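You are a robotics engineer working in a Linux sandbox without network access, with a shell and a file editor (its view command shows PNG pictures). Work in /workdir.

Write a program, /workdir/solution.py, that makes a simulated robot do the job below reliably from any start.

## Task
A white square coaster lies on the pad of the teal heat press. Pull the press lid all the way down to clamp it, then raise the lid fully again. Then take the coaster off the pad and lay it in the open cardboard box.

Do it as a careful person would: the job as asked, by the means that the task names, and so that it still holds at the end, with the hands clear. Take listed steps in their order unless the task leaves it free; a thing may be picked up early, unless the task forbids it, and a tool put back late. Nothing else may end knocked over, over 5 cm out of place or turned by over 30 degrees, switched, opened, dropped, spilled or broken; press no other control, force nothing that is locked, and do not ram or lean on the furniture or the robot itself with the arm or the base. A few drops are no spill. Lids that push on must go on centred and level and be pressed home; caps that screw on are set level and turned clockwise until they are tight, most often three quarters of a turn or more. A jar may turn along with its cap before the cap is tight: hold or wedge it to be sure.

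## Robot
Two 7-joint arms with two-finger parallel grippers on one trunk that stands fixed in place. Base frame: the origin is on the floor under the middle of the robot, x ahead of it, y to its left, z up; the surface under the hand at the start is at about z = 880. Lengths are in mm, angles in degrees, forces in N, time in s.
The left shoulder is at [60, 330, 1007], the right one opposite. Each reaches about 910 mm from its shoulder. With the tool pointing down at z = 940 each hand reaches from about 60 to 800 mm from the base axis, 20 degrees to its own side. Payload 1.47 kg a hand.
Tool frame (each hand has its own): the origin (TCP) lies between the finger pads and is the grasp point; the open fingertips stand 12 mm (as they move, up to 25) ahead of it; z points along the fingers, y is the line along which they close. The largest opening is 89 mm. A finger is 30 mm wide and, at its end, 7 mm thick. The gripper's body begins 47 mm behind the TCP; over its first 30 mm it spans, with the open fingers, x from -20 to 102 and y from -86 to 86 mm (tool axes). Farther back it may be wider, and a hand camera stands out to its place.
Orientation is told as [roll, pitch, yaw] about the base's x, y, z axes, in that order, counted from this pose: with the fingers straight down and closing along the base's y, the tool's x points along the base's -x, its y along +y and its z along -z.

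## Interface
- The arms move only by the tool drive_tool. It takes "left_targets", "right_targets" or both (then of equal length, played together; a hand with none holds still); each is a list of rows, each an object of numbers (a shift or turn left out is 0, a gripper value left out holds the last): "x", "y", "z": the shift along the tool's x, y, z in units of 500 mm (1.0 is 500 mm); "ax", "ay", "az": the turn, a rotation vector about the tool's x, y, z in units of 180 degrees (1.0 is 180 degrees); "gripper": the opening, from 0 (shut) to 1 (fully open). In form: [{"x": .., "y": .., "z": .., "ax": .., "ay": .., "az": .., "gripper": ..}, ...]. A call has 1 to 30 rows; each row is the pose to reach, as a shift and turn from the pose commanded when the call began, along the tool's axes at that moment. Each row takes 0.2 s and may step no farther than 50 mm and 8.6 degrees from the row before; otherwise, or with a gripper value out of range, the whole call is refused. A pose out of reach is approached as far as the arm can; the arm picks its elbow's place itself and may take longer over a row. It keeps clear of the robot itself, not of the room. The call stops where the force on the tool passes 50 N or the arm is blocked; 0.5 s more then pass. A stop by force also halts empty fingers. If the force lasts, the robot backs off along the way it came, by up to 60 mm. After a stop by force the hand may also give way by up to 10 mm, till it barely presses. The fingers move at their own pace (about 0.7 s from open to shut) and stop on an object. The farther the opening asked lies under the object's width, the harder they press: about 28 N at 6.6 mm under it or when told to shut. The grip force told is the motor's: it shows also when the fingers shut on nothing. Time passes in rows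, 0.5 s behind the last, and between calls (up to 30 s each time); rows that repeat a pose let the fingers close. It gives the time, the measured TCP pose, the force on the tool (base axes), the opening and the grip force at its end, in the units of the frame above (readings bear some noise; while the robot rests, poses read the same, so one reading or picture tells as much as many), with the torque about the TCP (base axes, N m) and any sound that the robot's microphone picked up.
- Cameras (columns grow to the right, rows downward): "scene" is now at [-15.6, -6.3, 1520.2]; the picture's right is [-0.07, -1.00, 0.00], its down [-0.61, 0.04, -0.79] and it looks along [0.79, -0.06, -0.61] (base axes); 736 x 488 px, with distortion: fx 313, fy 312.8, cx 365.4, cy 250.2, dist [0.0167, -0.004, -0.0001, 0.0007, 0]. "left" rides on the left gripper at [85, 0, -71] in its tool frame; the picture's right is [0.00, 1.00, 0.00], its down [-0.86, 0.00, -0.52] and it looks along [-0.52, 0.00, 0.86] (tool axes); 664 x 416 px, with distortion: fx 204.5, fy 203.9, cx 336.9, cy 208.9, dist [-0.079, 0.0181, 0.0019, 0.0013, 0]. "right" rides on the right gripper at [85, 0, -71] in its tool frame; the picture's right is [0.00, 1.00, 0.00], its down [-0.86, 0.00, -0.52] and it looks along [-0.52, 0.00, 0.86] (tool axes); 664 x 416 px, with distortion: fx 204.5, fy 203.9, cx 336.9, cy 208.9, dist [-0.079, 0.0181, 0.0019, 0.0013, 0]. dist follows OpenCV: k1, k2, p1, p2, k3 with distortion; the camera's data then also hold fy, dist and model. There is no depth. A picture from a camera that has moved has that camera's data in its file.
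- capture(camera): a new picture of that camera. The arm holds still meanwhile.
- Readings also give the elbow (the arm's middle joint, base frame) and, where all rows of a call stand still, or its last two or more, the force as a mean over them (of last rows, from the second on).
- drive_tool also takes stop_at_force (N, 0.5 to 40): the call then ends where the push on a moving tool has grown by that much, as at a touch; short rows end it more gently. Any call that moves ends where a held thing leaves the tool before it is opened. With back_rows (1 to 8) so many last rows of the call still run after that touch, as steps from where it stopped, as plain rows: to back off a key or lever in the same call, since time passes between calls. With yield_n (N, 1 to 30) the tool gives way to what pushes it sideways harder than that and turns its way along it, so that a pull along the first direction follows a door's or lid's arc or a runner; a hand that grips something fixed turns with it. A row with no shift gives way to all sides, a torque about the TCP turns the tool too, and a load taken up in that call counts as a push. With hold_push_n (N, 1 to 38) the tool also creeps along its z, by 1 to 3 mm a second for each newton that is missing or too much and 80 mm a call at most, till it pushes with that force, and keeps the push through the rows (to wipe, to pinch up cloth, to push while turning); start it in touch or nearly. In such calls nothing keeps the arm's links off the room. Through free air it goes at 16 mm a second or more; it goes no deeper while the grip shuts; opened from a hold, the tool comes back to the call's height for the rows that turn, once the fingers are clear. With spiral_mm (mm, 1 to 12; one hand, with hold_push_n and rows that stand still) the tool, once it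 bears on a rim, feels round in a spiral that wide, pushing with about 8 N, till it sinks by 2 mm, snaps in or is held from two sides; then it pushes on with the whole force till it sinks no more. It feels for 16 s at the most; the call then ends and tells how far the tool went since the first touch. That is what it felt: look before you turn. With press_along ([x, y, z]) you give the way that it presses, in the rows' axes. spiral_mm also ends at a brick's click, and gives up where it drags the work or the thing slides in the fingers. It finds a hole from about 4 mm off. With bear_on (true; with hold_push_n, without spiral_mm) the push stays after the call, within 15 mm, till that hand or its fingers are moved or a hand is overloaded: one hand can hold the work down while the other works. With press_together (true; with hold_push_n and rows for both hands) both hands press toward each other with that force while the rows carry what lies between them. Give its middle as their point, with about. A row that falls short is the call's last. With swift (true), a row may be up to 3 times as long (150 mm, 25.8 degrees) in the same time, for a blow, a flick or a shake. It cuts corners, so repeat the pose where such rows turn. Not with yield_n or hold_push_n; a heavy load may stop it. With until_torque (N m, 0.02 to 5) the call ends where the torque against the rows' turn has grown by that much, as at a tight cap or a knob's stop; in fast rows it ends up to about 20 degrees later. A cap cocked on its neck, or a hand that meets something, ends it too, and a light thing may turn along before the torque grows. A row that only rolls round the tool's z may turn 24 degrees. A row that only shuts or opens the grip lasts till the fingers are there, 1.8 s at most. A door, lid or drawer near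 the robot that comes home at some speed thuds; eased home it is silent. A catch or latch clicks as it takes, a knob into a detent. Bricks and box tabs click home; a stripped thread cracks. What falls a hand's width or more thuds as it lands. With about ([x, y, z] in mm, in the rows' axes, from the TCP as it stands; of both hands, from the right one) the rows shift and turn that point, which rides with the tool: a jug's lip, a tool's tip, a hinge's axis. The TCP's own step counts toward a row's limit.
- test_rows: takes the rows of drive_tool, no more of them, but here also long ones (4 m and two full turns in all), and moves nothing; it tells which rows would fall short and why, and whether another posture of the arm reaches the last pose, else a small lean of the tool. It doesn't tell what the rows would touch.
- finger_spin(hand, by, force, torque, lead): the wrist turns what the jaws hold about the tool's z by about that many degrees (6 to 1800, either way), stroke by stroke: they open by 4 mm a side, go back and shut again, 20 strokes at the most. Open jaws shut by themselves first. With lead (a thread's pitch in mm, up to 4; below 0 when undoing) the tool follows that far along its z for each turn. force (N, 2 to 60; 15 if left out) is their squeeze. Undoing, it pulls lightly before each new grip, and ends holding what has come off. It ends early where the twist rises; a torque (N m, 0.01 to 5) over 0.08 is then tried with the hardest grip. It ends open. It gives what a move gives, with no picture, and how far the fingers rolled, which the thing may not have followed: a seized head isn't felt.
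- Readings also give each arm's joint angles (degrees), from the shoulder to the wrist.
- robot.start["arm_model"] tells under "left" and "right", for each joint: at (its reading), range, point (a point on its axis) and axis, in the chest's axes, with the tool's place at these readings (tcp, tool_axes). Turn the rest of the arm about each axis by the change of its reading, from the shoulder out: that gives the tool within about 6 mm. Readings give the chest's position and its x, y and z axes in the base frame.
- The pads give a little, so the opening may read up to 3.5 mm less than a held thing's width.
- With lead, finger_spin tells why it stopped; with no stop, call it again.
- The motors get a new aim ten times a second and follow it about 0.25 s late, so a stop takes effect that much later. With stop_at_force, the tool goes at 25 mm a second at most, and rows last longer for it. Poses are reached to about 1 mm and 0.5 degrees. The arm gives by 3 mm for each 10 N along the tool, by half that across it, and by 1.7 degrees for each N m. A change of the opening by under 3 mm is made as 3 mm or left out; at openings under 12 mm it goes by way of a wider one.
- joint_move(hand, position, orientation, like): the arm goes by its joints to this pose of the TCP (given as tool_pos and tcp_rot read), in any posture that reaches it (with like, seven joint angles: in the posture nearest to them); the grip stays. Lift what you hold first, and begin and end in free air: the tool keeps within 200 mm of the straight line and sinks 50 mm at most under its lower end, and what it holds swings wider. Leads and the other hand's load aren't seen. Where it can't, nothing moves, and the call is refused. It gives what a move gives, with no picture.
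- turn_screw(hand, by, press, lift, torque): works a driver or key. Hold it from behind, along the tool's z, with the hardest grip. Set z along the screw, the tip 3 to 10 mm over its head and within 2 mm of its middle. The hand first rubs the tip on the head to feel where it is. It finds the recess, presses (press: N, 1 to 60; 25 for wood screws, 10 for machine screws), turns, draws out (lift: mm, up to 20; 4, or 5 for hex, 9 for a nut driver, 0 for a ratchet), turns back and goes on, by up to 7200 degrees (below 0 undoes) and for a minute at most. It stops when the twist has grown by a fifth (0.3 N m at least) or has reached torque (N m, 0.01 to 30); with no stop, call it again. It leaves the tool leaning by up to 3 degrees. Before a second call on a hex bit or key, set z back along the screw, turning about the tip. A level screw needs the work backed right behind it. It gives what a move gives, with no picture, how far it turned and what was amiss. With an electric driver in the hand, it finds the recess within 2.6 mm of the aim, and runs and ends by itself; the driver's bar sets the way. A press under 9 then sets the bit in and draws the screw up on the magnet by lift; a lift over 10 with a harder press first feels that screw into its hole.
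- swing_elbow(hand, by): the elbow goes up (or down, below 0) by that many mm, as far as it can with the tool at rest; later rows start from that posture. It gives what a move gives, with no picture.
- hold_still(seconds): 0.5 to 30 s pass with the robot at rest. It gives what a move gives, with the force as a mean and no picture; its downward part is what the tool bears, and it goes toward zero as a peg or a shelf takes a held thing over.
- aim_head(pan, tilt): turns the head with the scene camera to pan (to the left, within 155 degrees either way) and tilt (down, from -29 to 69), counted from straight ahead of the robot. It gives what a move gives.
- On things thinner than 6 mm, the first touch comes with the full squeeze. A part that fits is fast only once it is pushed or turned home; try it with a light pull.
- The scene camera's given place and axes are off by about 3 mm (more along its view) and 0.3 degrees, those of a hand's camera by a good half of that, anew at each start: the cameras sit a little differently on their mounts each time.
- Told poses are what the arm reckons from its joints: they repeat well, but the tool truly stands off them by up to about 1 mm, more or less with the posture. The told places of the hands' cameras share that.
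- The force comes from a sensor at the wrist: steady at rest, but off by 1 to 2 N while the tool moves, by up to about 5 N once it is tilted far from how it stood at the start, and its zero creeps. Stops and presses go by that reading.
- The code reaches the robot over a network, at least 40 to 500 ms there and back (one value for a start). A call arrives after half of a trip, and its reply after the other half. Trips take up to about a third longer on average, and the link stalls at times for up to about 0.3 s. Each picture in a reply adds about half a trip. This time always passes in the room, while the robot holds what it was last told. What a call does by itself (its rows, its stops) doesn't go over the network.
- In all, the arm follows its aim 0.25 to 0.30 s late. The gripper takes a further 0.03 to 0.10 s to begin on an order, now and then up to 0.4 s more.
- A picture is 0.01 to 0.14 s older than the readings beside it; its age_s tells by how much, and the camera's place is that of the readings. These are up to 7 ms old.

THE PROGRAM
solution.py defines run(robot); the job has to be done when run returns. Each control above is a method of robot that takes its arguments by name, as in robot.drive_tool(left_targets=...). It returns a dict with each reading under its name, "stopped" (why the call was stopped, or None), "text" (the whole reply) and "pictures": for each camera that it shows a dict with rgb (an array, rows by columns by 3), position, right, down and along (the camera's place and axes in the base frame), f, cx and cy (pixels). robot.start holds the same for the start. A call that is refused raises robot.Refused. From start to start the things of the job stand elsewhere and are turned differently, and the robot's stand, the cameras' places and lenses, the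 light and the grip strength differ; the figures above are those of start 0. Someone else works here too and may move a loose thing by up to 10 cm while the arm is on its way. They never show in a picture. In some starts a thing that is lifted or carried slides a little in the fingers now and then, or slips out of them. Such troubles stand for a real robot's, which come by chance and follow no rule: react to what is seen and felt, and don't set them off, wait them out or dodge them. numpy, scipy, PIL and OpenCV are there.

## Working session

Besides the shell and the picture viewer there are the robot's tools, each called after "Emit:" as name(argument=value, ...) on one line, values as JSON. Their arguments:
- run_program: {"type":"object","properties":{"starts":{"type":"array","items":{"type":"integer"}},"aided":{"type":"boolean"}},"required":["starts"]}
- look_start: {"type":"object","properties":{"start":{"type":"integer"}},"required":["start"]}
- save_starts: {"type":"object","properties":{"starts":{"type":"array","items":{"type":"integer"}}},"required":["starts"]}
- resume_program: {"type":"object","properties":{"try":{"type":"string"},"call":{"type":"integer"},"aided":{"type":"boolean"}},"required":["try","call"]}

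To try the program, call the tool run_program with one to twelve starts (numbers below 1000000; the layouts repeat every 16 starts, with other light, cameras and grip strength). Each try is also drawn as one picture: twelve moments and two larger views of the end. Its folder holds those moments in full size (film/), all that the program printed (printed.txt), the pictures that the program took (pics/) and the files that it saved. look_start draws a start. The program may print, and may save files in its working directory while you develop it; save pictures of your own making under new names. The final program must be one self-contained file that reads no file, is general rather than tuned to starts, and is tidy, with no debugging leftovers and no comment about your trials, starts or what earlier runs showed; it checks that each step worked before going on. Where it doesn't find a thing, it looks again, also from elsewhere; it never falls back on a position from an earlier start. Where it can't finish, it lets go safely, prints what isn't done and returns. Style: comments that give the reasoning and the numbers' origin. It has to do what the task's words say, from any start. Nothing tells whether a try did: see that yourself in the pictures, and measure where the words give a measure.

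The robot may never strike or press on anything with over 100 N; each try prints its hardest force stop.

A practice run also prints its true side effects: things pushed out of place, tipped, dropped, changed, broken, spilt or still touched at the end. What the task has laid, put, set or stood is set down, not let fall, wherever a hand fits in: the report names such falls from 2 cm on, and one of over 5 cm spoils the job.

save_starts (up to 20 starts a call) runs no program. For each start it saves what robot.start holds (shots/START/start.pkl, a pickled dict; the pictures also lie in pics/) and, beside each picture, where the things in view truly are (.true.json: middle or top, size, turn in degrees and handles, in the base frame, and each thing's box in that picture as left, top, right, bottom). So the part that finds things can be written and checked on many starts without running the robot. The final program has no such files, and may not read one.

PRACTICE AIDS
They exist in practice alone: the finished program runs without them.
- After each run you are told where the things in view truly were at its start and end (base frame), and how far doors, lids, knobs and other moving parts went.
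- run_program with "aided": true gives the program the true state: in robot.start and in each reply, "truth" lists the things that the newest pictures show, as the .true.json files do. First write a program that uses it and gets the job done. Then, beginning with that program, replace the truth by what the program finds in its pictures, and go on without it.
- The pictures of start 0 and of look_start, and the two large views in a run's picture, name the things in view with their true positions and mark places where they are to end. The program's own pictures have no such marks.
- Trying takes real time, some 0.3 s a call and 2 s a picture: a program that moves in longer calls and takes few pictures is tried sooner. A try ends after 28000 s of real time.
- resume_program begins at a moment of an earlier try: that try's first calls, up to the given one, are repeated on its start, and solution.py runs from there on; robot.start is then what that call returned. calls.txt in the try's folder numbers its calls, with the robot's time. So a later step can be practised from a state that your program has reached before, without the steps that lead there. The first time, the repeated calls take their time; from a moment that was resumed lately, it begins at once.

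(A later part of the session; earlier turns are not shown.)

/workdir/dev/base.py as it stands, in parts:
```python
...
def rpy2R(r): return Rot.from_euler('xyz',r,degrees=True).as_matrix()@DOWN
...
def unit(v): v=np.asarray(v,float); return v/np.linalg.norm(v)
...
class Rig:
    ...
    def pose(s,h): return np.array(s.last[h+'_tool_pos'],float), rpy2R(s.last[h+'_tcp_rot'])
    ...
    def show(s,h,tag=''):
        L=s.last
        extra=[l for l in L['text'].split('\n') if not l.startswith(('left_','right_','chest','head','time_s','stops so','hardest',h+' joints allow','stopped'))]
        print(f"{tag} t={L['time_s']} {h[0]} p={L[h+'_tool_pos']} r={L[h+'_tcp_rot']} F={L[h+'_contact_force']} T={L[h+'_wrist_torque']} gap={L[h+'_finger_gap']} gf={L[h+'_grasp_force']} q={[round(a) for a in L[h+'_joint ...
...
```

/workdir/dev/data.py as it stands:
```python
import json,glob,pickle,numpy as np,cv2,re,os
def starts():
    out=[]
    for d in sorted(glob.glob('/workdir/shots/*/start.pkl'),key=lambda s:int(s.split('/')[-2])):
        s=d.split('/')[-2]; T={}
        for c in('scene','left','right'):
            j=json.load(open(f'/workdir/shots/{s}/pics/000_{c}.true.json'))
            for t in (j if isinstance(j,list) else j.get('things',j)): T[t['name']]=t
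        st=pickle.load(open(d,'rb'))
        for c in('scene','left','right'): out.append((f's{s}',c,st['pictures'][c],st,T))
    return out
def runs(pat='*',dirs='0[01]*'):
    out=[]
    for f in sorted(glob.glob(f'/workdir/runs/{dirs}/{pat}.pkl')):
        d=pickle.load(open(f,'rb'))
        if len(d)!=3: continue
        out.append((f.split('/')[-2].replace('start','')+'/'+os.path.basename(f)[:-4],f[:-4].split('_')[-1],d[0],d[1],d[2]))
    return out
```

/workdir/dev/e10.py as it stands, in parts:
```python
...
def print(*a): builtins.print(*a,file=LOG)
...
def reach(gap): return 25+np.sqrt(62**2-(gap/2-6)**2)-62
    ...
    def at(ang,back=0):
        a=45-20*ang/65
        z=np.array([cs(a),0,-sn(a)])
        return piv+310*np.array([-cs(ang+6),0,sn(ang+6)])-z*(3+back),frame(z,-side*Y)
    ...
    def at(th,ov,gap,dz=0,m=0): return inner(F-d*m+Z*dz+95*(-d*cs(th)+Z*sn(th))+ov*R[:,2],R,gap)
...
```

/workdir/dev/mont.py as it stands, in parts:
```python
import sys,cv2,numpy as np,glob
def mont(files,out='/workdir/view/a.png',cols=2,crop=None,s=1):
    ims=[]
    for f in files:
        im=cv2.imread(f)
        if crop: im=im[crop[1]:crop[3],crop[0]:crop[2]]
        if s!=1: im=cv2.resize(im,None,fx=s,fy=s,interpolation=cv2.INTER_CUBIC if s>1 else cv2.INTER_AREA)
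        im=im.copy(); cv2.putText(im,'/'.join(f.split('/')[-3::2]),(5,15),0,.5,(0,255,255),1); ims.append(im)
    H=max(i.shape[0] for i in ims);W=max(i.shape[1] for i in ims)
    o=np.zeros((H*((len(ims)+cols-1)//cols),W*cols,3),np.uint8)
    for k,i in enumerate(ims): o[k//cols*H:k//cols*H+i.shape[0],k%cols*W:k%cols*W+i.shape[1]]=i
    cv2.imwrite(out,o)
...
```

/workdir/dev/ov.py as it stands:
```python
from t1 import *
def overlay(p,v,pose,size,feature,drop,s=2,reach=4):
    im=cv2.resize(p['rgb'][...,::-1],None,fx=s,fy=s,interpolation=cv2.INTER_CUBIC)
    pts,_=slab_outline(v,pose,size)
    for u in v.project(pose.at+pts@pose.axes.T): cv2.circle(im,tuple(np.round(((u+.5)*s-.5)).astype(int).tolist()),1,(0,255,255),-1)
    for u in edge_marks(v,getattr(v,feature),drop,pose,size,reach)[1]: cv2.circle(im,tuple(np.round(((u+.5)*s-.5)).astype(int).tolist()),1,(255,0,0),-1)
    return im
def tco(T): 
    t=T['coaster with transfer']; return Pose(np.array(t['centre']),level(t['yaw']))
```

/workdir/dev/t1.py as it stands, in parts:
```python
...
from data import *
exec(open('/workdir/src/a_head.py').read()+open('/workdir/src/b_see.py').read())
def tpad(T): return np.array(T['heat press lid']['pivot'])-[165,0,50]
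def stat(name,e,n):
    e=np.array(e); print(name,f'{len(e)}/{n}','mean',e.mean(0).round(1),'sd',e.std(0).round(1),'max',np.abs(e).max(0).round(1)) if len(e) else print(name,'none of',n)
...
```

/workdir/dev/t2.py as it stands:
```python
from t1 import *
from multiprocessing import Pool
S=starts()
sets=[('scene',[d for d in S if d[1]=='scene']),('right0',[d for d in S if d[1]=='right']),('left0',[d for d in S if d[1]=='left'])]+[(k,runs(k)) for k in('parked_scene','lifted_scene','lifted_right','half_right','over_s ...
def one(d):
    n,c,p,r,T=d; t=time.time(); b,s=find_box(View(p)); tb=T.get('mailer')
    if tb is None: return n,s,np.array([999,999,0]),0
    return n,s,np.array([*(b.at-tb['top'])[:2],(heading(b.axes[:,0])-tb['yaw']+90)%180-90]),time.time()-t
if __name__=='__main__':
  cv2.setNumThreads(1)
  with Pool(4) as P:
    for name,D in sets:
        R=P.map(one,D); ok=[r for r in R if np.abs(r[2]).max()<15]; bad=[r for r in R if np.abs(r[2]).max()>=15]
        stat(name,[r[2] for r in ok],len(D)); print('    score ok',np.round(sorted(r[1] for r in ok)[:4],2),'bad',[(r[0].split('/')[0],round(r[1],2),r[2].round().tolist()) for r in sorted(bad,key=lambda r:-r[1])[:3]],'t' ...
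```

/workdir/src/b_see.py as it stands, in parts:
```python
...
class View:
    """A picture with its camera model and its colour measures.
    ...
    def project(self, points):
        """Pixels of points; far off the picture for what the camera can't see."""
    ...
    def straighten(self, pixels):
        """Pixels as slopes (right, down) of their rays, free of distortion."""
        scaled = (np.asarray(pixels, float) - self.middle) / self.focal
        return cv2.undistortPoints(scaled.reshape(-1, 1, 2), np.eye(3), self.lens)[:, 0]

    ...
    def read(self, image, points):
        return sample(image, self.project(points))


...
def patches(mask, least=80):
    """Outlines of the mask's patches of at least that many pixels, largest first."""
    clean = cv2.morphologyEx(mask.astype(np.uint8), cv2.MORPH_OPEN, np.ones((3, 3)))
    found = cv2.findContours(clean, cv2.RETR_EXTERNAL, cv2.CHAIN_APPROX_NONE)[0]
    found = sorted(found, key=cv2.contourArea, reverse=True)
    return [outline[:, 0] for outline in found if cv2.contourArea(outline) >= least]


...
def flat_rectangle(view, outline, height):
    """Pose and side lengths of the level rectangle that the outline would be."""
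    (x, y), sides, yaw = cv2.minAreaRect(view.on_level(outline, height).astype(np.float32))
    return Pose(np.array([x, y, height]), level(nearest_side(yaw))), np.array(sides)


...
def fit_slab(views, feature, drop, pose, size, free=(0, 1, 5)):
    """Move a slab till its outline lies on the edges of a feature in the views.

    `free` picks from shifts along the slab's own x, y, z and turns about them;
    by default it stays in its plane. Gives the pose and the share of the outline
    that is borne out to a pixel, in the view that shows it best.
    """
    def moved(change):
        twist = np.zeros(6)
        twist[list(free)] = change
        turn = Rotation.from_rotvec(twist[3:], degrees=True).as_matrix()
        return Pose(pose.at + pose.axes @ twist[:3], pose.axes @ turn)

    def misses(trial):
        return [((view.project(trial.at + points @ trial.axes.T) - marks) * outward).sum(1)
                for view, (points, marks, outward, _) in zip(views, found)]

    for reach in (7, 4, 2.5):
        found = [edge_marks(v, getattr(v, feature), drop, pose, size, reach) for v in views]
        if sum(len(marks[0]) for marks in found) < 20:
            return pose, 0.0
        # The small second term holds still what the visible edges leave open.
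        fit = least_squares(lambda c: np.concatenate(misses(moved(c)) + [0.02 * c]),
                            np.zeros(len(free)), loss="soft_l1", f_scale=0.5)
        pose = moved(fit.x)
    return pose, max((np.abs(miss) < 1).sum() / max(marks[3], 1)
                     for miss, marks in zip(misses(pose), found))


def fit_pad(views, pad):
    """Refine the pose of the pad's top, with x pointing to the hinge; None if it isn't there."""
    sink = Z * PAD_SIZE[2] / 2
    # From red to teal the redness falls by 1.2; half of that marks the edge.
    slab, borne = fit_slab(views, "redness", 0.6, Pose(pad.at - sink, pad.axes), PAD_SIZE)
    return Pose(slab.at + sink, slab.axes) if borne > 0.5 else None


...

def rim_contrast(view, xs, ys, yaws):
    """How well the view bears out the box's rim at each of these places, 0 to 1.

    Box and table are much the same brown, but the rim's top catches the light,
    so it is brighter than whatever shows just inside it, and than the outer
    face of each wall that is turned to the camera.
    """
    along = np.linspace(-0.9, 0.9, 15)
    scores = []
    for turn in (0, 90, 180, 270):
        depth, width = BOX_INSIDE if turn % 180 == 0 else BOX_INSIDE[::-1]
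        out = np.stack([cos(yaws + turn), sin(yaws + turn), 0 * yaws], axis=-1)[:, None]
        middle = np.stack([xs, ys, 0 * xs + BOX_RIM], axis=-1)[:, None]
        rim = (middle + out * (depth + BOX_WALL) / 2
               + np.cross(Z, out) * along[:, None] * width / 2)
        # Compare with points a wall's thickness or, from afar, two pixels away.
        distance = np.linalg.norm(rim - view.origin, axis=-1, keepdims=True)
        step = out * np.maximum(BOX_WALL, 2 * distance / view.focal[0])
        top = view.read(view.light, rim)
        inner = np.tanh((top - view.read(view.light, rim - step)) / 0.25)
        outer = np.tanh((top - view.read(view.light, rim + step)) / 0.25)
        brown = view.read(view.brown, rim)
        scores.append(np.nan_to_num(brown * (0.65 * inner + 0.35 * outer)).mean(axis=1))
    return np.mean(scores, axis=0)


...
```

```bash
cd /workdir; python3 - <<'E'
s=open('src/b_see.py').read()
i=s.index('def rim_contrast'); 
s=s[:i]+'''def rim_contrast(view, places):
    """How well the view bears out the box's rim at each place (x, y, yaw), up to 1.

    Box and table are much the same brown, but the rim's top catches the light:
    it is brighter, by 0.1 to 0.6, than whatever shows just inside it, and mostly
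    also than what shows just outside.
    """
    depths = np.tile(BOX_INSIDE, 2)[:, None, None]
    widths = np.tile(BOX_INSIDE[::-1], 2)[:, None, None]
    yaws = places[:, 2, None, None] + np.arange(0, 360, 90)[:, None]
    out = np.stack([cos(yaws), sin(yaws), 0 * yaws], axis=-1)
    middles = np.column_stack([places[:, :2], np.full(len(places), BOX_RIM)])[:, None, None]
    rim = (middles + out * (depths + BOX_WALL) / 2
           + np.cross(Z, out) * np.linspace(-0.45, 0.45, 15)[:, None] * widths)
    # Compare with points a wall's thickness or, from afar, two pixels away.
    distance = np.linalg.norm(rim - view.origin, axis=-1, keepdims=True)
    step = out * np.maximum(BOX_WALL, 2 * distance / view.focal[0])
    top, inner, outer = (view.read(view.light, p) for p in (rim, rim - step, rim + step))
    contrast = 0.75 * np.tanh((top - inner) / 0.12) + 0.25 * np.tanh((top - outer) / 0.12)
    sides = np.nan_to_num(contrast * view.read(view.brown, rim)).mean(axis=2)
    # Two strong edges are found at any corner; three or four make a box.
    return np.sort(sides, axis=1) @ [0.25, 0.35, 0.25, 0.15]


def rim_candidates(view):
    """Likely places (x, y, yaw) of the box anywhere on the table within reach."""
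    cell, half = 3.0, 42
    xs, ys = np.arange(100, 900, cell), np.arange(-750, 750, cell)
    plane = np.stack(np.broadcast_arrays(xs[None], ys[:, None], BOX_RIM), axis=-1)
    light = np.nan_to_num(view.read(view.light, plane), nan=view.light.mean()).astype(np.float32)
    # Thin bright lines on brown, as seen from above at the rim's height.
    ridges = np.tanh((light - cv2.GaussianBlur(light, (0, 0), 2.0)) / 0.05)
    ridges = (ridges * np.nan_to_num(view.read(view.brown, plane))).astype(np.float32)
    sides = ((np.array(BOX_INSIDE) + BOX_WALL) / cell).tolist()
    found = []
    for yaw in range(0, 180, 3):
        corners = np.round(cv2.boxPoints(((half, half), sides, yaw)) * 16).astype(np.int32)
        frame = np.zeros((2 * half + 1, 2 * half + 1), np.uint8)
        cv2.polylines(frame, [corners], True, 255, lineType=cv2.LINE_AA, shift=4)
        score = cv2.filter2D(ridges, -1, frame / frame.sum(), borderType=cv2.BORDER_CONSTANT)
        row, column = np.unravel_index(score.argmax(), score.shape)
        found.append((xs[column], ys[row], yaw))
    found = np.array(found)
    return list(found[np.argsort(-rim_contrast(view, found))[:6]])


def fit_rim(view, place):
    """The best score near a place of the box, and the place that earns it."""
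    grid = np.array(list(product(range(-2, 3), repeat=3))) * [1, 1, 0.6]
    for pitch in (3.5, 1.5, 0.8):
        places = place + grid * pitch
        scores = rim_contrast(view, places)
        # The score is flat across the rim's width, so take the middle of its peak.
        place = np.average(places, axis=0, weights=np.exp((scores - scores.max()) / 0.02))
    return scores.max(), place


def find_box(view, last=None):
    """Pose of the middle of the box's floor, with x along its longer side, or None."""
    places = rim_candidates(view)
    if last is not None:
        places.append(np.array([*last.at[:2], heading(last.axes[:, 0])]))
    score, (x, y, yaw) = max((fit_rim(view, place) for place in places), key=lambda fit: fit[0])
    return Pose(np.array([x, y, BOX_FLOOR]), level(yaw)), score


'''
s=s.replace('''    def misses(trial):
        return [((view.project(trial.at + points @ trial.axes.T) - marks) * outward).sum(1)
                for view, (points, marks, outward, _) in zip(views, found)]
''','''    def misses(trial):
        # In units of what may be expected: a pixel, and 1.5 mm for the camera's place.
        return [((view.project(trial.at + points @ trial.axes.T) - marks) * outward).sum(1)
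                / (1 + 1.5 * view.focal[0] / np.linalg.norm(pose.at - view.origin))
                for view, (points, marks, outward, _) in zip(views, found)]
''').replace("that is borne out to a pixel, in the view","that is borne out, in the view").replace("[0.02 * c]","[0.01 * c]").replace("for reach in (7, 4, 2.5)","for reach in (8, 5, 4)")
open('src/b_see.py','w').write(s)
s=open('dev/t2.py').read()
s=s.replace("b,s=find_box(View(p)); tb=T.get('mailer')","tb=T.get('mailer'); b,s=find_box(View(p),Pose(np.array(tb['top'])+[4,-4,0],level(tb['yaw']+1)) if tb and ('down' in n or 'over' in n or 'end' in n) else None)").replace("Pool(4)","Pool(2)").replace("round(r[1],2)","round(float(r[1]),2)")
open('dev/t2.py','w').write(s)
E
cd dev; time python3 t2.py;  python3 t1.py; python3 - <<'E'
from t1 import *
for k in('look_right','above_right','slid_right','front_right'):
    D=runs(k); e=[]
    for n,c,p,r,T in D:
        pad=fit_pad([View(p)],Pose(tpad(T)+[4,-3,0],level(0.5)))
        if pad: e.append([*(pad.at-tpad(T))[:2],heading(pad.axes[:,0])])
    stat(k,e,len(D))
E
```

```text
scene 16/16 mean [-2.1  1.8 -0. ] sd [3.1 3.8 0.4] max [7.7 7.7 0.8]
    score ok [0.55 0.59 0.61 0.63] bad [] t 1.0
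right0 16/16 mean [-2.9 -1.7  0. ] sd [2.2 1.9 0.4] max [6.4 4.9 0.8]
    score ok [0.4  0.45 0.47 0.47] bad [] t 0.8
left0 16/16 mean [-2.8  0.8  0.1] sd [2.4 4.2 0.6] max [7.5 8.2 1. ]
    score ok [0.31 0.38 0.43 0.47] bad [] t 1.0
parked_scene 22/22 mean [-3.1  0.5 -0. ] sd [3.5 3.2 0.5] max [8.9 8.8 1.2]
    score ok [0.49 0.54 0.59 0.6 ] bad [] t 0.8
lifted_scene 22/22 mean [-3.3  0.  -0. ] sd [3.6 3.1 0.4] max [9.4 9.1 1.1]
    score ok [0.22 0.33 0.37 0.47] bad [] t 0.7
lifted_right 5/22 mean [-0.1  3.8  0.1] sd [2.6 3.5 0.9] max [4.1 8.7 1.8]
    score ok [0.18 0.26 0.3  0.38] bad [('008_5', 0.36, [7.0, -73.0, 69.0]), ('008_12', 0.27, [-17.0, 0.0, -87.0]), ('011_46', 0.27, [17.0, 59.0, 87.0])] t 1.1
half_right 9/10 mean [ 0.   1.2 -0.2] sd [2.1 2.1 0.6] max [4.8 4.9 1.2]
    score ok [0.27 0.45 0.46 0.49] bad [('011_36', 0.34, [-185.0, -210.0, 1.0])] t 0.8
over_scene 22/22 mean [-3.5  0.1 -0.1] sd [3.5 3.1 0.5] max [9.7 8.8 1.2]
    score ok [0.5  0.54 0.56 0.58] bad [] t 0.6
over_right 21/22 mean [-1.4  0.6  0.1] sd [2.1 1.4 0.4] max [6.2 3.3 0.8]
    score ok [0.4  0.42 0.45 0.47] bad [('011_21', 0.55, [17.0, 12.0, -90.0])] t 0.9
down_right 20/22 mean [0.5 0.6 0.4] sd [3.1 1.2 0.6] max [9.4 2.7 1.5]
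    score ok [0.36 0.42 0.43 0.44] bad [('008_5', 0.48, [12.0, 9.0, -90.0]), ('008_2', 0.34, [-14.0, 15.0, 90.0])] t 1.1
end_right 22/22 mean [-0.   0.9 -0. ] sd [4.5 1.6 0.3] max [11.6  4.8  0.7]
    score ok [0.34 0.4  0.43 0.48] bad [] t 0.7
end_scene 21/22 mean [-3.5  0.2 -0.1] sd [3.5 3.2 0.4] max [8.8 8.6 1. ]
    score ok [0.37 0.45 0.46 0.49] bad [('011_33', 0.43, [4.0, 14.0, -90.0])] t 1.1
scene 16/16 mean [-1.   0.6 -0. ] sd [3.  4.2 0.2] max [6.5 7.8 0.5]
  lid 16/16 mean [-0.6] sd [0.5] max [1.6]
left0 16/16 mean [-1.1  1.  -0. ] sd [1.5 1.6 0.2] max [3.2 4.4 0.4]
right0 16/16 mean [-1.4 -2.9  0.3] sd [2.3 3.4 0.3] max [5.5 7.9 0.8]
look 22/22 mean [-0.   0.2 -0. ] sd [1.7 1.1 0.1] max [4.4 2.1 0.3]
slid 19/22 mean [-0.8 -0.6  0.1] sd [1.4 1.2 0.2] max [2.8 2.6 0.3]
pre_left 22/22 mean [ 0.5  0.5 -0.1] sd [1.9 1.4 0.2] max [3.7 4.6 0.4]
  lid 22/22 mean [-0.5] sd [0.3] max [1.2]
all3 16/16 mean [-1.2  0.   0.1] sd [1.5 1.8 0.2] max [3.4 3.6 0.5]
look_right 21/22 mean [-0.   0.1 -0. ] sd [1.7 1.  0.1] max [4.5 2.1 0.3]
above_right 3/22 mean [ 1.1 -0.5 -0.1] sd [0.4 0.4 0.2] max [1.5 0.9 0.3]
slid_right 19/22 mean [-0.7 -0.6  0.1] sd [1.4 1.2 0.1] max [2.8 2.7 0.3]
front_right 16/22 mean [-3.7 -1.7  0.1] sd [1.9 1.4 0.3] max [6.7 4.3 0.8]
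real	1m41.241s
user	2m40.047s
sys	0m3.055s
```

```bash
cd /workdir/dev; cat >> ov.py <<'E'
def drawbox(im,v,b,col,s=1):
    for g in (0,4):
        h=np.array(BOX_INSIDE)/2+g; C=np.array([[1,1],[1,-1],[-1,-1],[-1,1],[1,1]])*h
        for a,c in zip(C,C[1:]):
            for t in np.linspace(0,1,12):
                q=a+(c-a)*t; u=v.project(b.at+b.axes@np.array([q[0],q[1],46])); cv2.circle(im,tuple(np.round((u+.5)*s-.5).astype(int).tolist()),1,col,-1)
E
python3 - <<'E'
from ov import *
R=[]
for k in('over_right','down_right','end_right'):
  for n,c,p,r,T in runs(k):
    tb=T['mailer']; v=View(p); t=Pose(np.array(tb['top']),level(tb['yaw'])); b,s=find_box(v,t)
    e=np.linalg.norm(b.at-t.at)
    if e>5.5:
        im=p['rgb'][...,::-1].copy(); im=(255*(im/255)**.8).astype(np.uint8); drawbox(im,v,t,(0,255,0)); drawbox(im,v,b,(0,0,255)); cv2.putText(im,f'{n} {e:.0f} {s:.2f}',(5,20),0,.5,(255,255,0),1); R.append(im[:340,20:440])
print(len(R)); R=R[:8]; R+=[R[0]*0]*(8-len(R))
cv2.imwrite('/workdir/view/a.png',np.vstack([np.hstack(R[:4]),np.hstack(R[4:])]))
E
```

```text
11
```

View /workdir/view/a.png

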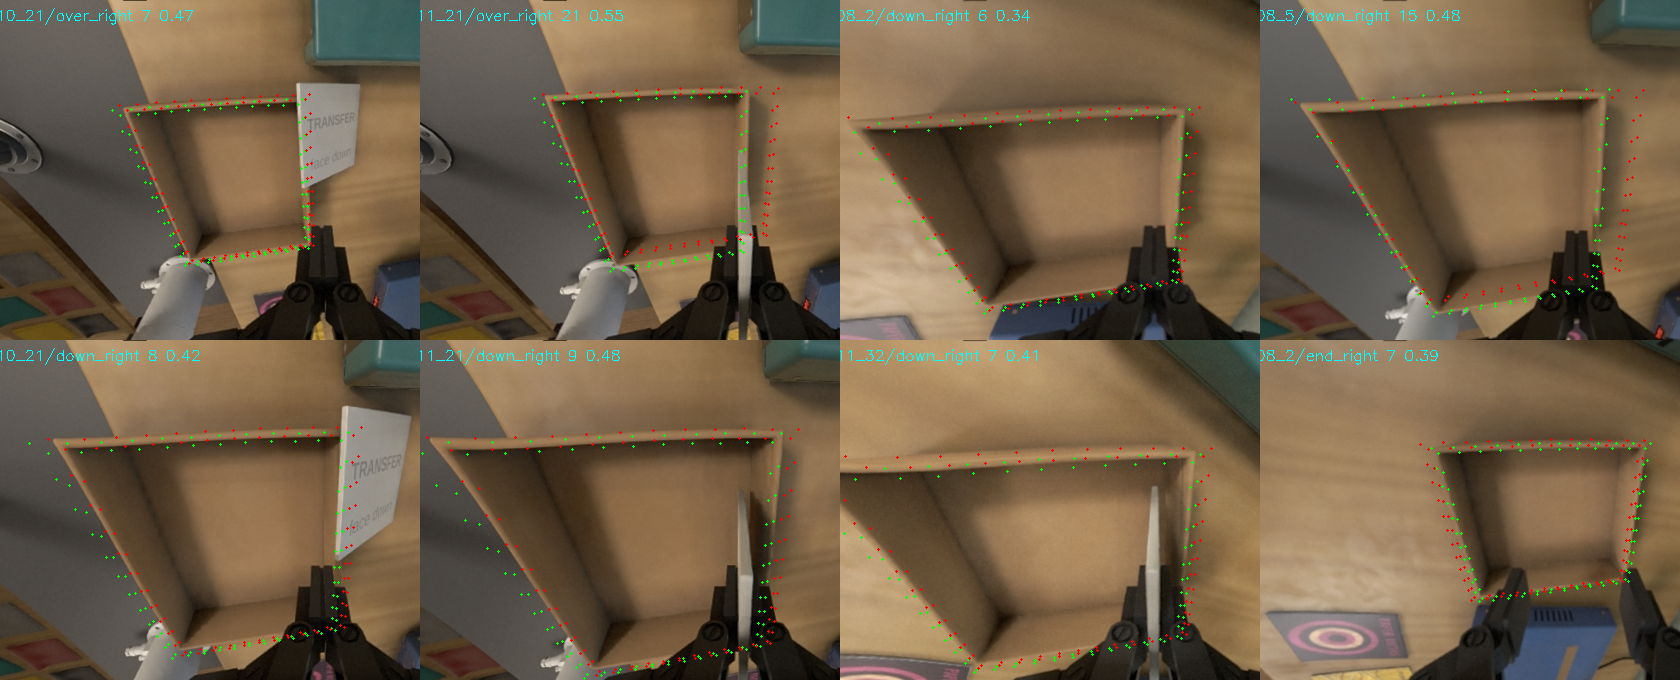

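```bash
cd /workdir/dev; python3 - <<'E'
import t1
from t1 import *
S=starts()
print({(tuple(d[4]['open mailer box']['size']),tuple(d[4]['mailer'].get('size',[]))) for d in S if 'open mailer box' in d[4] and 'mailer' in d[4]})
D=runs('over_right')[::2]+runs('down_right')[1::2]+runs('end_right')[::3]+runs('parked_right')[::3]
V=[(View(d[2]),d[4]['mailer']) for d in D]
def total(L,W,z,wall):
    t1.BOX_INSIDE=(L,W); t1.BOX_RIM=z; t1.BOX_WALL=wall
    F=[t1.fit_rim(v,np.array([*t['top'][:2],t['yaw']])) for v,t in V]
    e=np.array([f[1][:2]-t['top'][:2] for f,(v,t) in zip(F,V)])
    return round(np.mean([f[0] for f in F]),3),e.mean(0).round(1),e.std(0).round(1)
for z in (930,928,926,924):
    for g in (0,-2,-4): print(z,g,*total(162+g,142+g,z,4))
E
```

```text
{((170.0, 150.0, 50.0), (162.0, 142.0))}
930 0 0.553 [-0.3  0.7] [2.7 1.6]
930 -2 0.611 [-0.9  1.1] [2.3 1.5]
930 -4 0.6 [-1.   1.3] [2.3 1.8]
928 0 0.605 [-0.9  0.5] [2.4 1.4]
928 -2 0.605 [-1.1  0.8] [2.2 1.4]
928 -4 0.548 [-1.2  1.3] [2.5 1.6]
926 0 0.602 [-1.1  0.3] [2.3 1.8]
926 -2 0.556 [-1.1  0.9] [2.6 1.5]
926 -4 0.504 [-1.2  1.9] [2.8 1.8]
924 0 0.562 [-1.   0.5] [2.8 2.2]
924 -2 0.512 [-1.   1.4] [3.  1.9]
924 -4 0.478 [-1.   2.3] [3.1 1.9]
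```

```bash
cd /workdir; python3 - <<'E'
s=open('src/b_see.py').read()
s=s.replace("at each place (x, y, yaw), up to 1.","at each place (x, y, z, yaw), up to 1.")
s=s.replace("yaws = places[:, 2, None, None]","yaws = places[:, 3, None, None]")
s=s.replace("""    middles = np.column_stack([places[:, :2], np.full(len(places), BOX_RIM)])[:, None, None]
    rim = (middles +""","""    rim = (places[:, None, None, :3] +""")
s=s.replace("Likely places (x, y, yaw) of the box","Likely places (x, y, z, yaw) of the rim").replace("found.append((xs[column], ys[row], yaw))","found.append((xs[column], ys[row], BOX_RIM, yaw))")
i=s.index('def fit_rim')
s=s[:i]+'''def fit_rim(view, place):
    """The best score near a place of the rim, and the pose of the box that earns it."""
    grid = np.array(list(product(range(-2, 3), range(-2, 3), (-1, 0, 1), range(-2, 3))))
    # From close by, an error in the camera's height shows as one of scale, so the
    # rim may slide along the line of sight by a few millimetres.
    sight = unit(place[:3] - view.origin)
    grid = np.column_stack([grid[:, :2] @ [X, Y] + 0.6 * grid[:, 2:3] * sight, 0.6 * grid[:, 3]])
    for pitch in (4.0, 2.0, 1.0):
        places = place + grid * pitch
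        scores = rim_contrast(view, places)
        # The score is flat across the rim's width, so take the middle of its peak.
        place = np.average(places, axis=0, weights=np.exp((scores - scores.max()) / 0.02))
    return scores.max(), Pose(np.array([*place[:2], BOX_FLOOR]), level(place[3]))


def fit_box(view, box):
    """Score and pose of the box if it stands within about 10 mm of where it is expected."""
    return fit_rim(view, np.array([*box.at[:2], BOX_RIM, heading(box.axes[:, 0])]))


def find_box(view, last=None):
    """Score and pose of the box's floor, with x along its longer side."""
    fits = [fit_rim(view, place) for place in rim_candidates(view)]
    if last is not None:
        # The box is nearly square: a rival turned by 90 degrees must be clearly better.
        score, box = fit_box(view, last)
        fits.append((score + 0.05, box))
    return max(fits, key=lambda fit: fit[0])


'''
open('src/b_see.py','w').write(s)
s=open('dev/t2.py').read()
s=s.replace("b,s=find_box(View(p),Pose(np.array(tb['top'])+[4,-4,0],level(tb['yaw']+1)) if tb and ('down' in n or 'over' in n or 'end' in n) else None)","L=Pose(np.array(tb['top'])+[-7,6,0],level(tb['yaw']+1)); s,b=fit_box(View(p),L) if c=='right' and n.split('/')[-1][:3] in('dow','ove','end') else find_box(View(p),L if 'end' in n else None)").replace("'lifted_right','half_right',","")
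s=s.replace("    return n,s,np.array([*(b.at-tb['top'])[:2],","    d=level(nearest_side(tb['yaw']))\n    return n,s,np.array([*((b.at-tb['top'])@d)[:2],")
open('dev/t2.py','w').write(s)
E
cd dev; time python3 t2.py
```

```text
scene 16/16 mean [-1.7  1.5 -0. ] sd [3.8 2.9 0.4] max [8.3 6.  0.8]
    score ok [0.56 0.59 0.61 0.64] bad [] t 1.6
right0 16/16 mean [-2.  -0.6  0.1] sd [2.  1.6 0.4] max [4.8 3.1 0.8]
    score ok [0.46 0.49 0.49 0.52] bad [] t 1.9
left0 16/16 mean [-2.2 -0.1  0.1] sd [2.2 4.1 0.6] max [5.6 6.7 1.1]
    score ok [0.32 0.41 0.46 0.47] bad [] t 1.4
parked_scene 22/22 mean [-2.   1.2 -0. ] sd [3.6 3.2 0.5] max [7.6 8.5 1.2]
    score ok [0.49 0.56 0.6  0.6 ] bad [] t 1.5
lifted_scene 22/22 mean [-2.3  0.9 -0. ] sd [3.7 3.1 0.4] max [7.4 8.8 1.1]
    score ok [0.22 0.33 0.38 0.5 ] bad [] t 0.9
over_scene 21/22 mean [-2.6  1.2 -0.1] sd [3.7 3.2 0.5] max [6.9 8.6 1.2]
    score ok [0.51 0.54 0.58 0.58] bad [('010_21', 0.38, [-4.0, -233.0, -90.0])] t 1.3
over_right 22/22 mean [-1.9  0.4  0. ] sd [1.8 1.4 0.5] max [4.4 3.1 0.8]
    score ok [0.41 0.51 0.52 0.52] bad [] t 0.1
down_right 22/22 mean [-0.3  1.6  0.5] sd [2.1 3.7 0.8] max [ 5.9 14.7  3. ]
    score ok [0.3  0.3  0.46 0.53] bad [] t 0.2
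end_right 22/22 mean [-1.2  0.3 -0.2] sd [1.6 1.3 0.3] max [4.2 3.  0.6]
    score ok [0.45 0.61 0.63 0.64] bad [] t 0.1
end_scene 21/22 mean [-2.6  1.2 -0.1] sd [3.8 3.1 0.4] max [7.4 8.1 1. ]
    score ok [0.42 0.5  0.51 0.53] bad [('011_33', 0.43, [10.0, 10.0, -90.0])] t 0.8
real	1m29.769s
user	1m57.865s
sys	0m2.450s
```

```bash
cd /workdir; cat >> src/b_see.py <<'E'
def fit_coaster(views, guess, free=(0, 1, 5)):
    # The coaster is over twice as pale as anything it lies on; 0.25 is a third of that step.
    return fit_slab(views, "paleness", 0.25, guess, COASTER_SIZE, free)


def find_lying(view, height):
    """Poses of the white squares of the coaster's size that lie flat at that height."""
    for outline in patches(view.white):
        guess, sides = flat_rectangle(view, outline, height + THICKNESS / 2)
        # Blur and the coaster's own rim add a few millimetres, cover takes some away.
        if sides.min() > SIDE - 25 and abs(sides.max() - SIDE) < 14:
            coaster, borne = fit_coaster([view], guess)
            if borne > 0.6:
                yield coaster


def find_leaning(view):
    """Pose of the coaster at any tilt, with z upward, from its four corners; or None."""
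    square = np.array([[-1, 1, 0], [1, 1, 0], [1, -1, 0], [-1, -1, 0]]) * SIDE / 2
    fits = []
    for outline in patches(view.white, 200):
        hull = cv2.convexHull(view.straighten(outline).astype(np.float32))
        corners = cv2.approxPolyDP(hull, 0.04 * cv2.arcLength(hull, True), True)
        if len(corners) != 4:
            continue
        # A flat square seen from one place has two possible poses; try both.
        _, turns, shifts, _ = cv2.solvePnPGeneric(square, corners[:, 0].astype(float), np.eye(3),
                                                  None, flags=cv2.SOLVEPNP_IPPE)
        for turn, shift in zip(turns, shifts):
            axes = view.axes.T @ cv2.Rodrigues(turn)[0]
            guess = Pose(view.origin + shift[:, 0] @ view.axes,
                         axes if axes[2, 2] > 0 else axes * [1, -1, -1])
            if TABLE - 30 < guess.at[2] < PAD_TOP + SIDE:
                fits.append(fit_coaster([view], guess, range(6)))
    coaster, borne = max(fits, key=lambda fit: fit[1], default=(None, 0))
    return coaster if borne > 0.75 else None


def find_overlap(view, tool):
    """How far the held coaster reaches up between the fingers, or None if it doesn't show."""
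    def held(overlap):
        tip = tool.at + finger_reach(THICKNESS) * tool.axes[:, 2]
        return Pose(tip + (SIDE / 2 - overlap) * tool.axes[:, 2], tool.axes[:, [2, 0, 1]])

    # Its free end is where the white stops along the fingers' line.
    overlaps = np.arange(0.0, 70.0)
    ends = np.array([held(o).at for o in overlaps]) + SIDE / 2 * tool.axes[:, 2]
    lines = ends[:, None] + np.linspace(-35, 35, 9)[:, None] * tool.axes[:, 0]
    before, beyond = (np.nan_to_num(view.read(view.paleness, lines + step * tool.axes[:, 2]))
                      for step in (-5, 5))
    coaster, borne = fit_coaster([view], held(overlaps[(before - beyond).mean(axis=1).argmax()]))
    if borne < 0.4:
        return None
    return (held(0).at - coaster.at) @ tool.axes[:, 2]


E
cat > dev/t3.py <<'E'
from ov import *
import t1
def finger_reach(gap): return 25+np.sqrt(62**2-(gap/2-6)**2)-62
t1.finger_reach=finger_reach
from base import rpy2R
S=starts()
def flat(name,D,h):
    e=[];miss=[]
    D=[d for d in D if abs(d[4]['coaster with transfer']['centre'][2]-h-2)<1.5]
    for n,c,p,r,T in D:
        f=list(find_lying(View(p),h)); t=tco(T)
        if len(f)==1: e.append([*(f[0].at-t.at)[:2],nearest_side(heading(f[0].axes[:,0])-heading(t.axes[:,0]))])
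        else: miss.append((n.split('/')[0],len(f)))
    stat(name,e,len(D)); miss and print('    miss',miss[:8])
if __name__=='__main__':
  for c in('scene','left','right'): flat(c+'0',[d for d in S if d[1]==c],PAD_TOP)
  for k in('pre_left','parked_scene','look_right','above_right','slid_right','front_right'): flat(k,runs(k),PAD_TOP)
  for k in('end_right','end_scene'): flat(k,runs(k),BOX_FLOOR)
  for k in('lifted_scene','over_scene'):
    e=[];D=[d for d in runs(k) if d[3]['right_finger_gap']>2]
    for n,c,p,r,T in D:
        tool=Pose(np.array(r['right_tool_pos']),rpy2R(r['right_tcp_rot'])); o=find_overlap(View(p),tool)
        tr=finger_reach(4)+47.5-(np.array(T['coaster with transfer']['centre'])-tool.at)@tool.axes[:,2]
        if o is not None: e.append([o-tr])
        else: print('   miss',n)
    stat(k,e,len(D))
  for k in('look_right','slid_right','parked_scene','end_right','over_right'):
    e=[];D=runs(k)
    for n,c,p,r,T in D:
        f=find_leaning(View(p)); t=T['coaster with transfer']
        if f: e.append([*(f.at-t['centre']),np.degrees(np.arccos(f.axes[2,2]))-t['tilt']])
    stat('lean '+k,e,len(D))
E
cd dev; time python3 t3.py
```

```text
scene0 16/16 mean [0.4 1.1 0. ] sd [3.2 4.2 0.3] max [6.5 7.8 0.7]
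left0 16/16 mean [-0.2 -0.2 -0.1] sd [1.7 1.6 0.4] max [4.6 3.2 0.8]
right0 16/16 mean [-0.3 -0.7  0.1] sd [2.3 3.5 0.5] max [4.1 6.5 1.2]
pre_left 22/22 mean [-0.   0.6 -0. ] sd [1.9 1.3 0.2] max [4.  3.8 0.4]
parked_scene 22/22 mean [-0.4  0.   0. ] sd [3.7 2.8 0.3] max [9.7 6.6 0.7]
look_right 22/22 mean [ 0.1  0.3 -0. ] sd [1.6 1.3 0.1] max [4.3 3.1 0.3]
above_right 19/22 mean [ 0.2 -0.8 -0.1] sd [1.7 1.2 0.1] max [4.5 2.7 0.4]
    miss [('008_2', 0), ('010_26', 0), ('011_32', 0)]
slid_right 22/22 mean [-0.1 -0.  -0.1] sd [1.5 1.3 0.4] max [3.5 2.6 0.9]
front_right 18/22 mean [ 0.1 -0.4  0.4] sd [2.4 1.3 0.7] max [6.  2.7 1.9]
    miss [('010_29', 0), ('011_32', 0), ('011_35', 0), ('011_39', 0)]
end_right 18/18 mean [-0.1 -0.1  0. ] sd [1.4 1.2 0.2] max [3.9 2.3 0.3]
end_scene 16/18 mean [-0.2 -0.4 -0.2] sd [4.  3.7 0.4] max [9.9 9.3 1.3]
    miss [('011_21', 0), ('011_41', 0)]
lifted_scene 19/19 mean [-1.4] sd [4.] max [8.9]
   miss 010_19/over_scene
   miss 011_35/over_scene
over_scene 16/18 mean [-0.9] sd [6.3] max [10.9]
lean look_right 22/22 mean [ 1.4 -0.8 -2.9  nan] sd [1.8 1.1 1.6 nan] max [6.1 3.2 5.4 nan]
lean slid_right 22/22 mean [ 0.9 -0.8 -2.4  nan] sd [1.7 1.2 1.6 nan] max [5.  2.8 5.2 nan]
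lean parked_scene 22/22 mean [ 3.6  1.2 -4.   nan] sd [4.4 2.9 3.1 nan] max [14.4  6.9 11.4  nan]
lean end_right 19/22 mean [ 0.9 -0.7 -3.1  nan] sd [2.1 1.2 2.  nan] max [6.6 3.2 6.1 nan]
lean over_right 1/22 mean [ 4.7  2.  -5.2  0.3] sd [0. 0. 0. 0.] max [4.7 2.  5.2 0.3]/workdir/dev/t3.py:31: RuntimeWarning: invalid value encountered in arccos
  if f: e.append([*(f.at-t['centre']),np.degrees(np.arccos(f.axes[2,2]))-t['tilt']])

real	0m58.664s
user	0m32.834s
sys	0m1.752s
```

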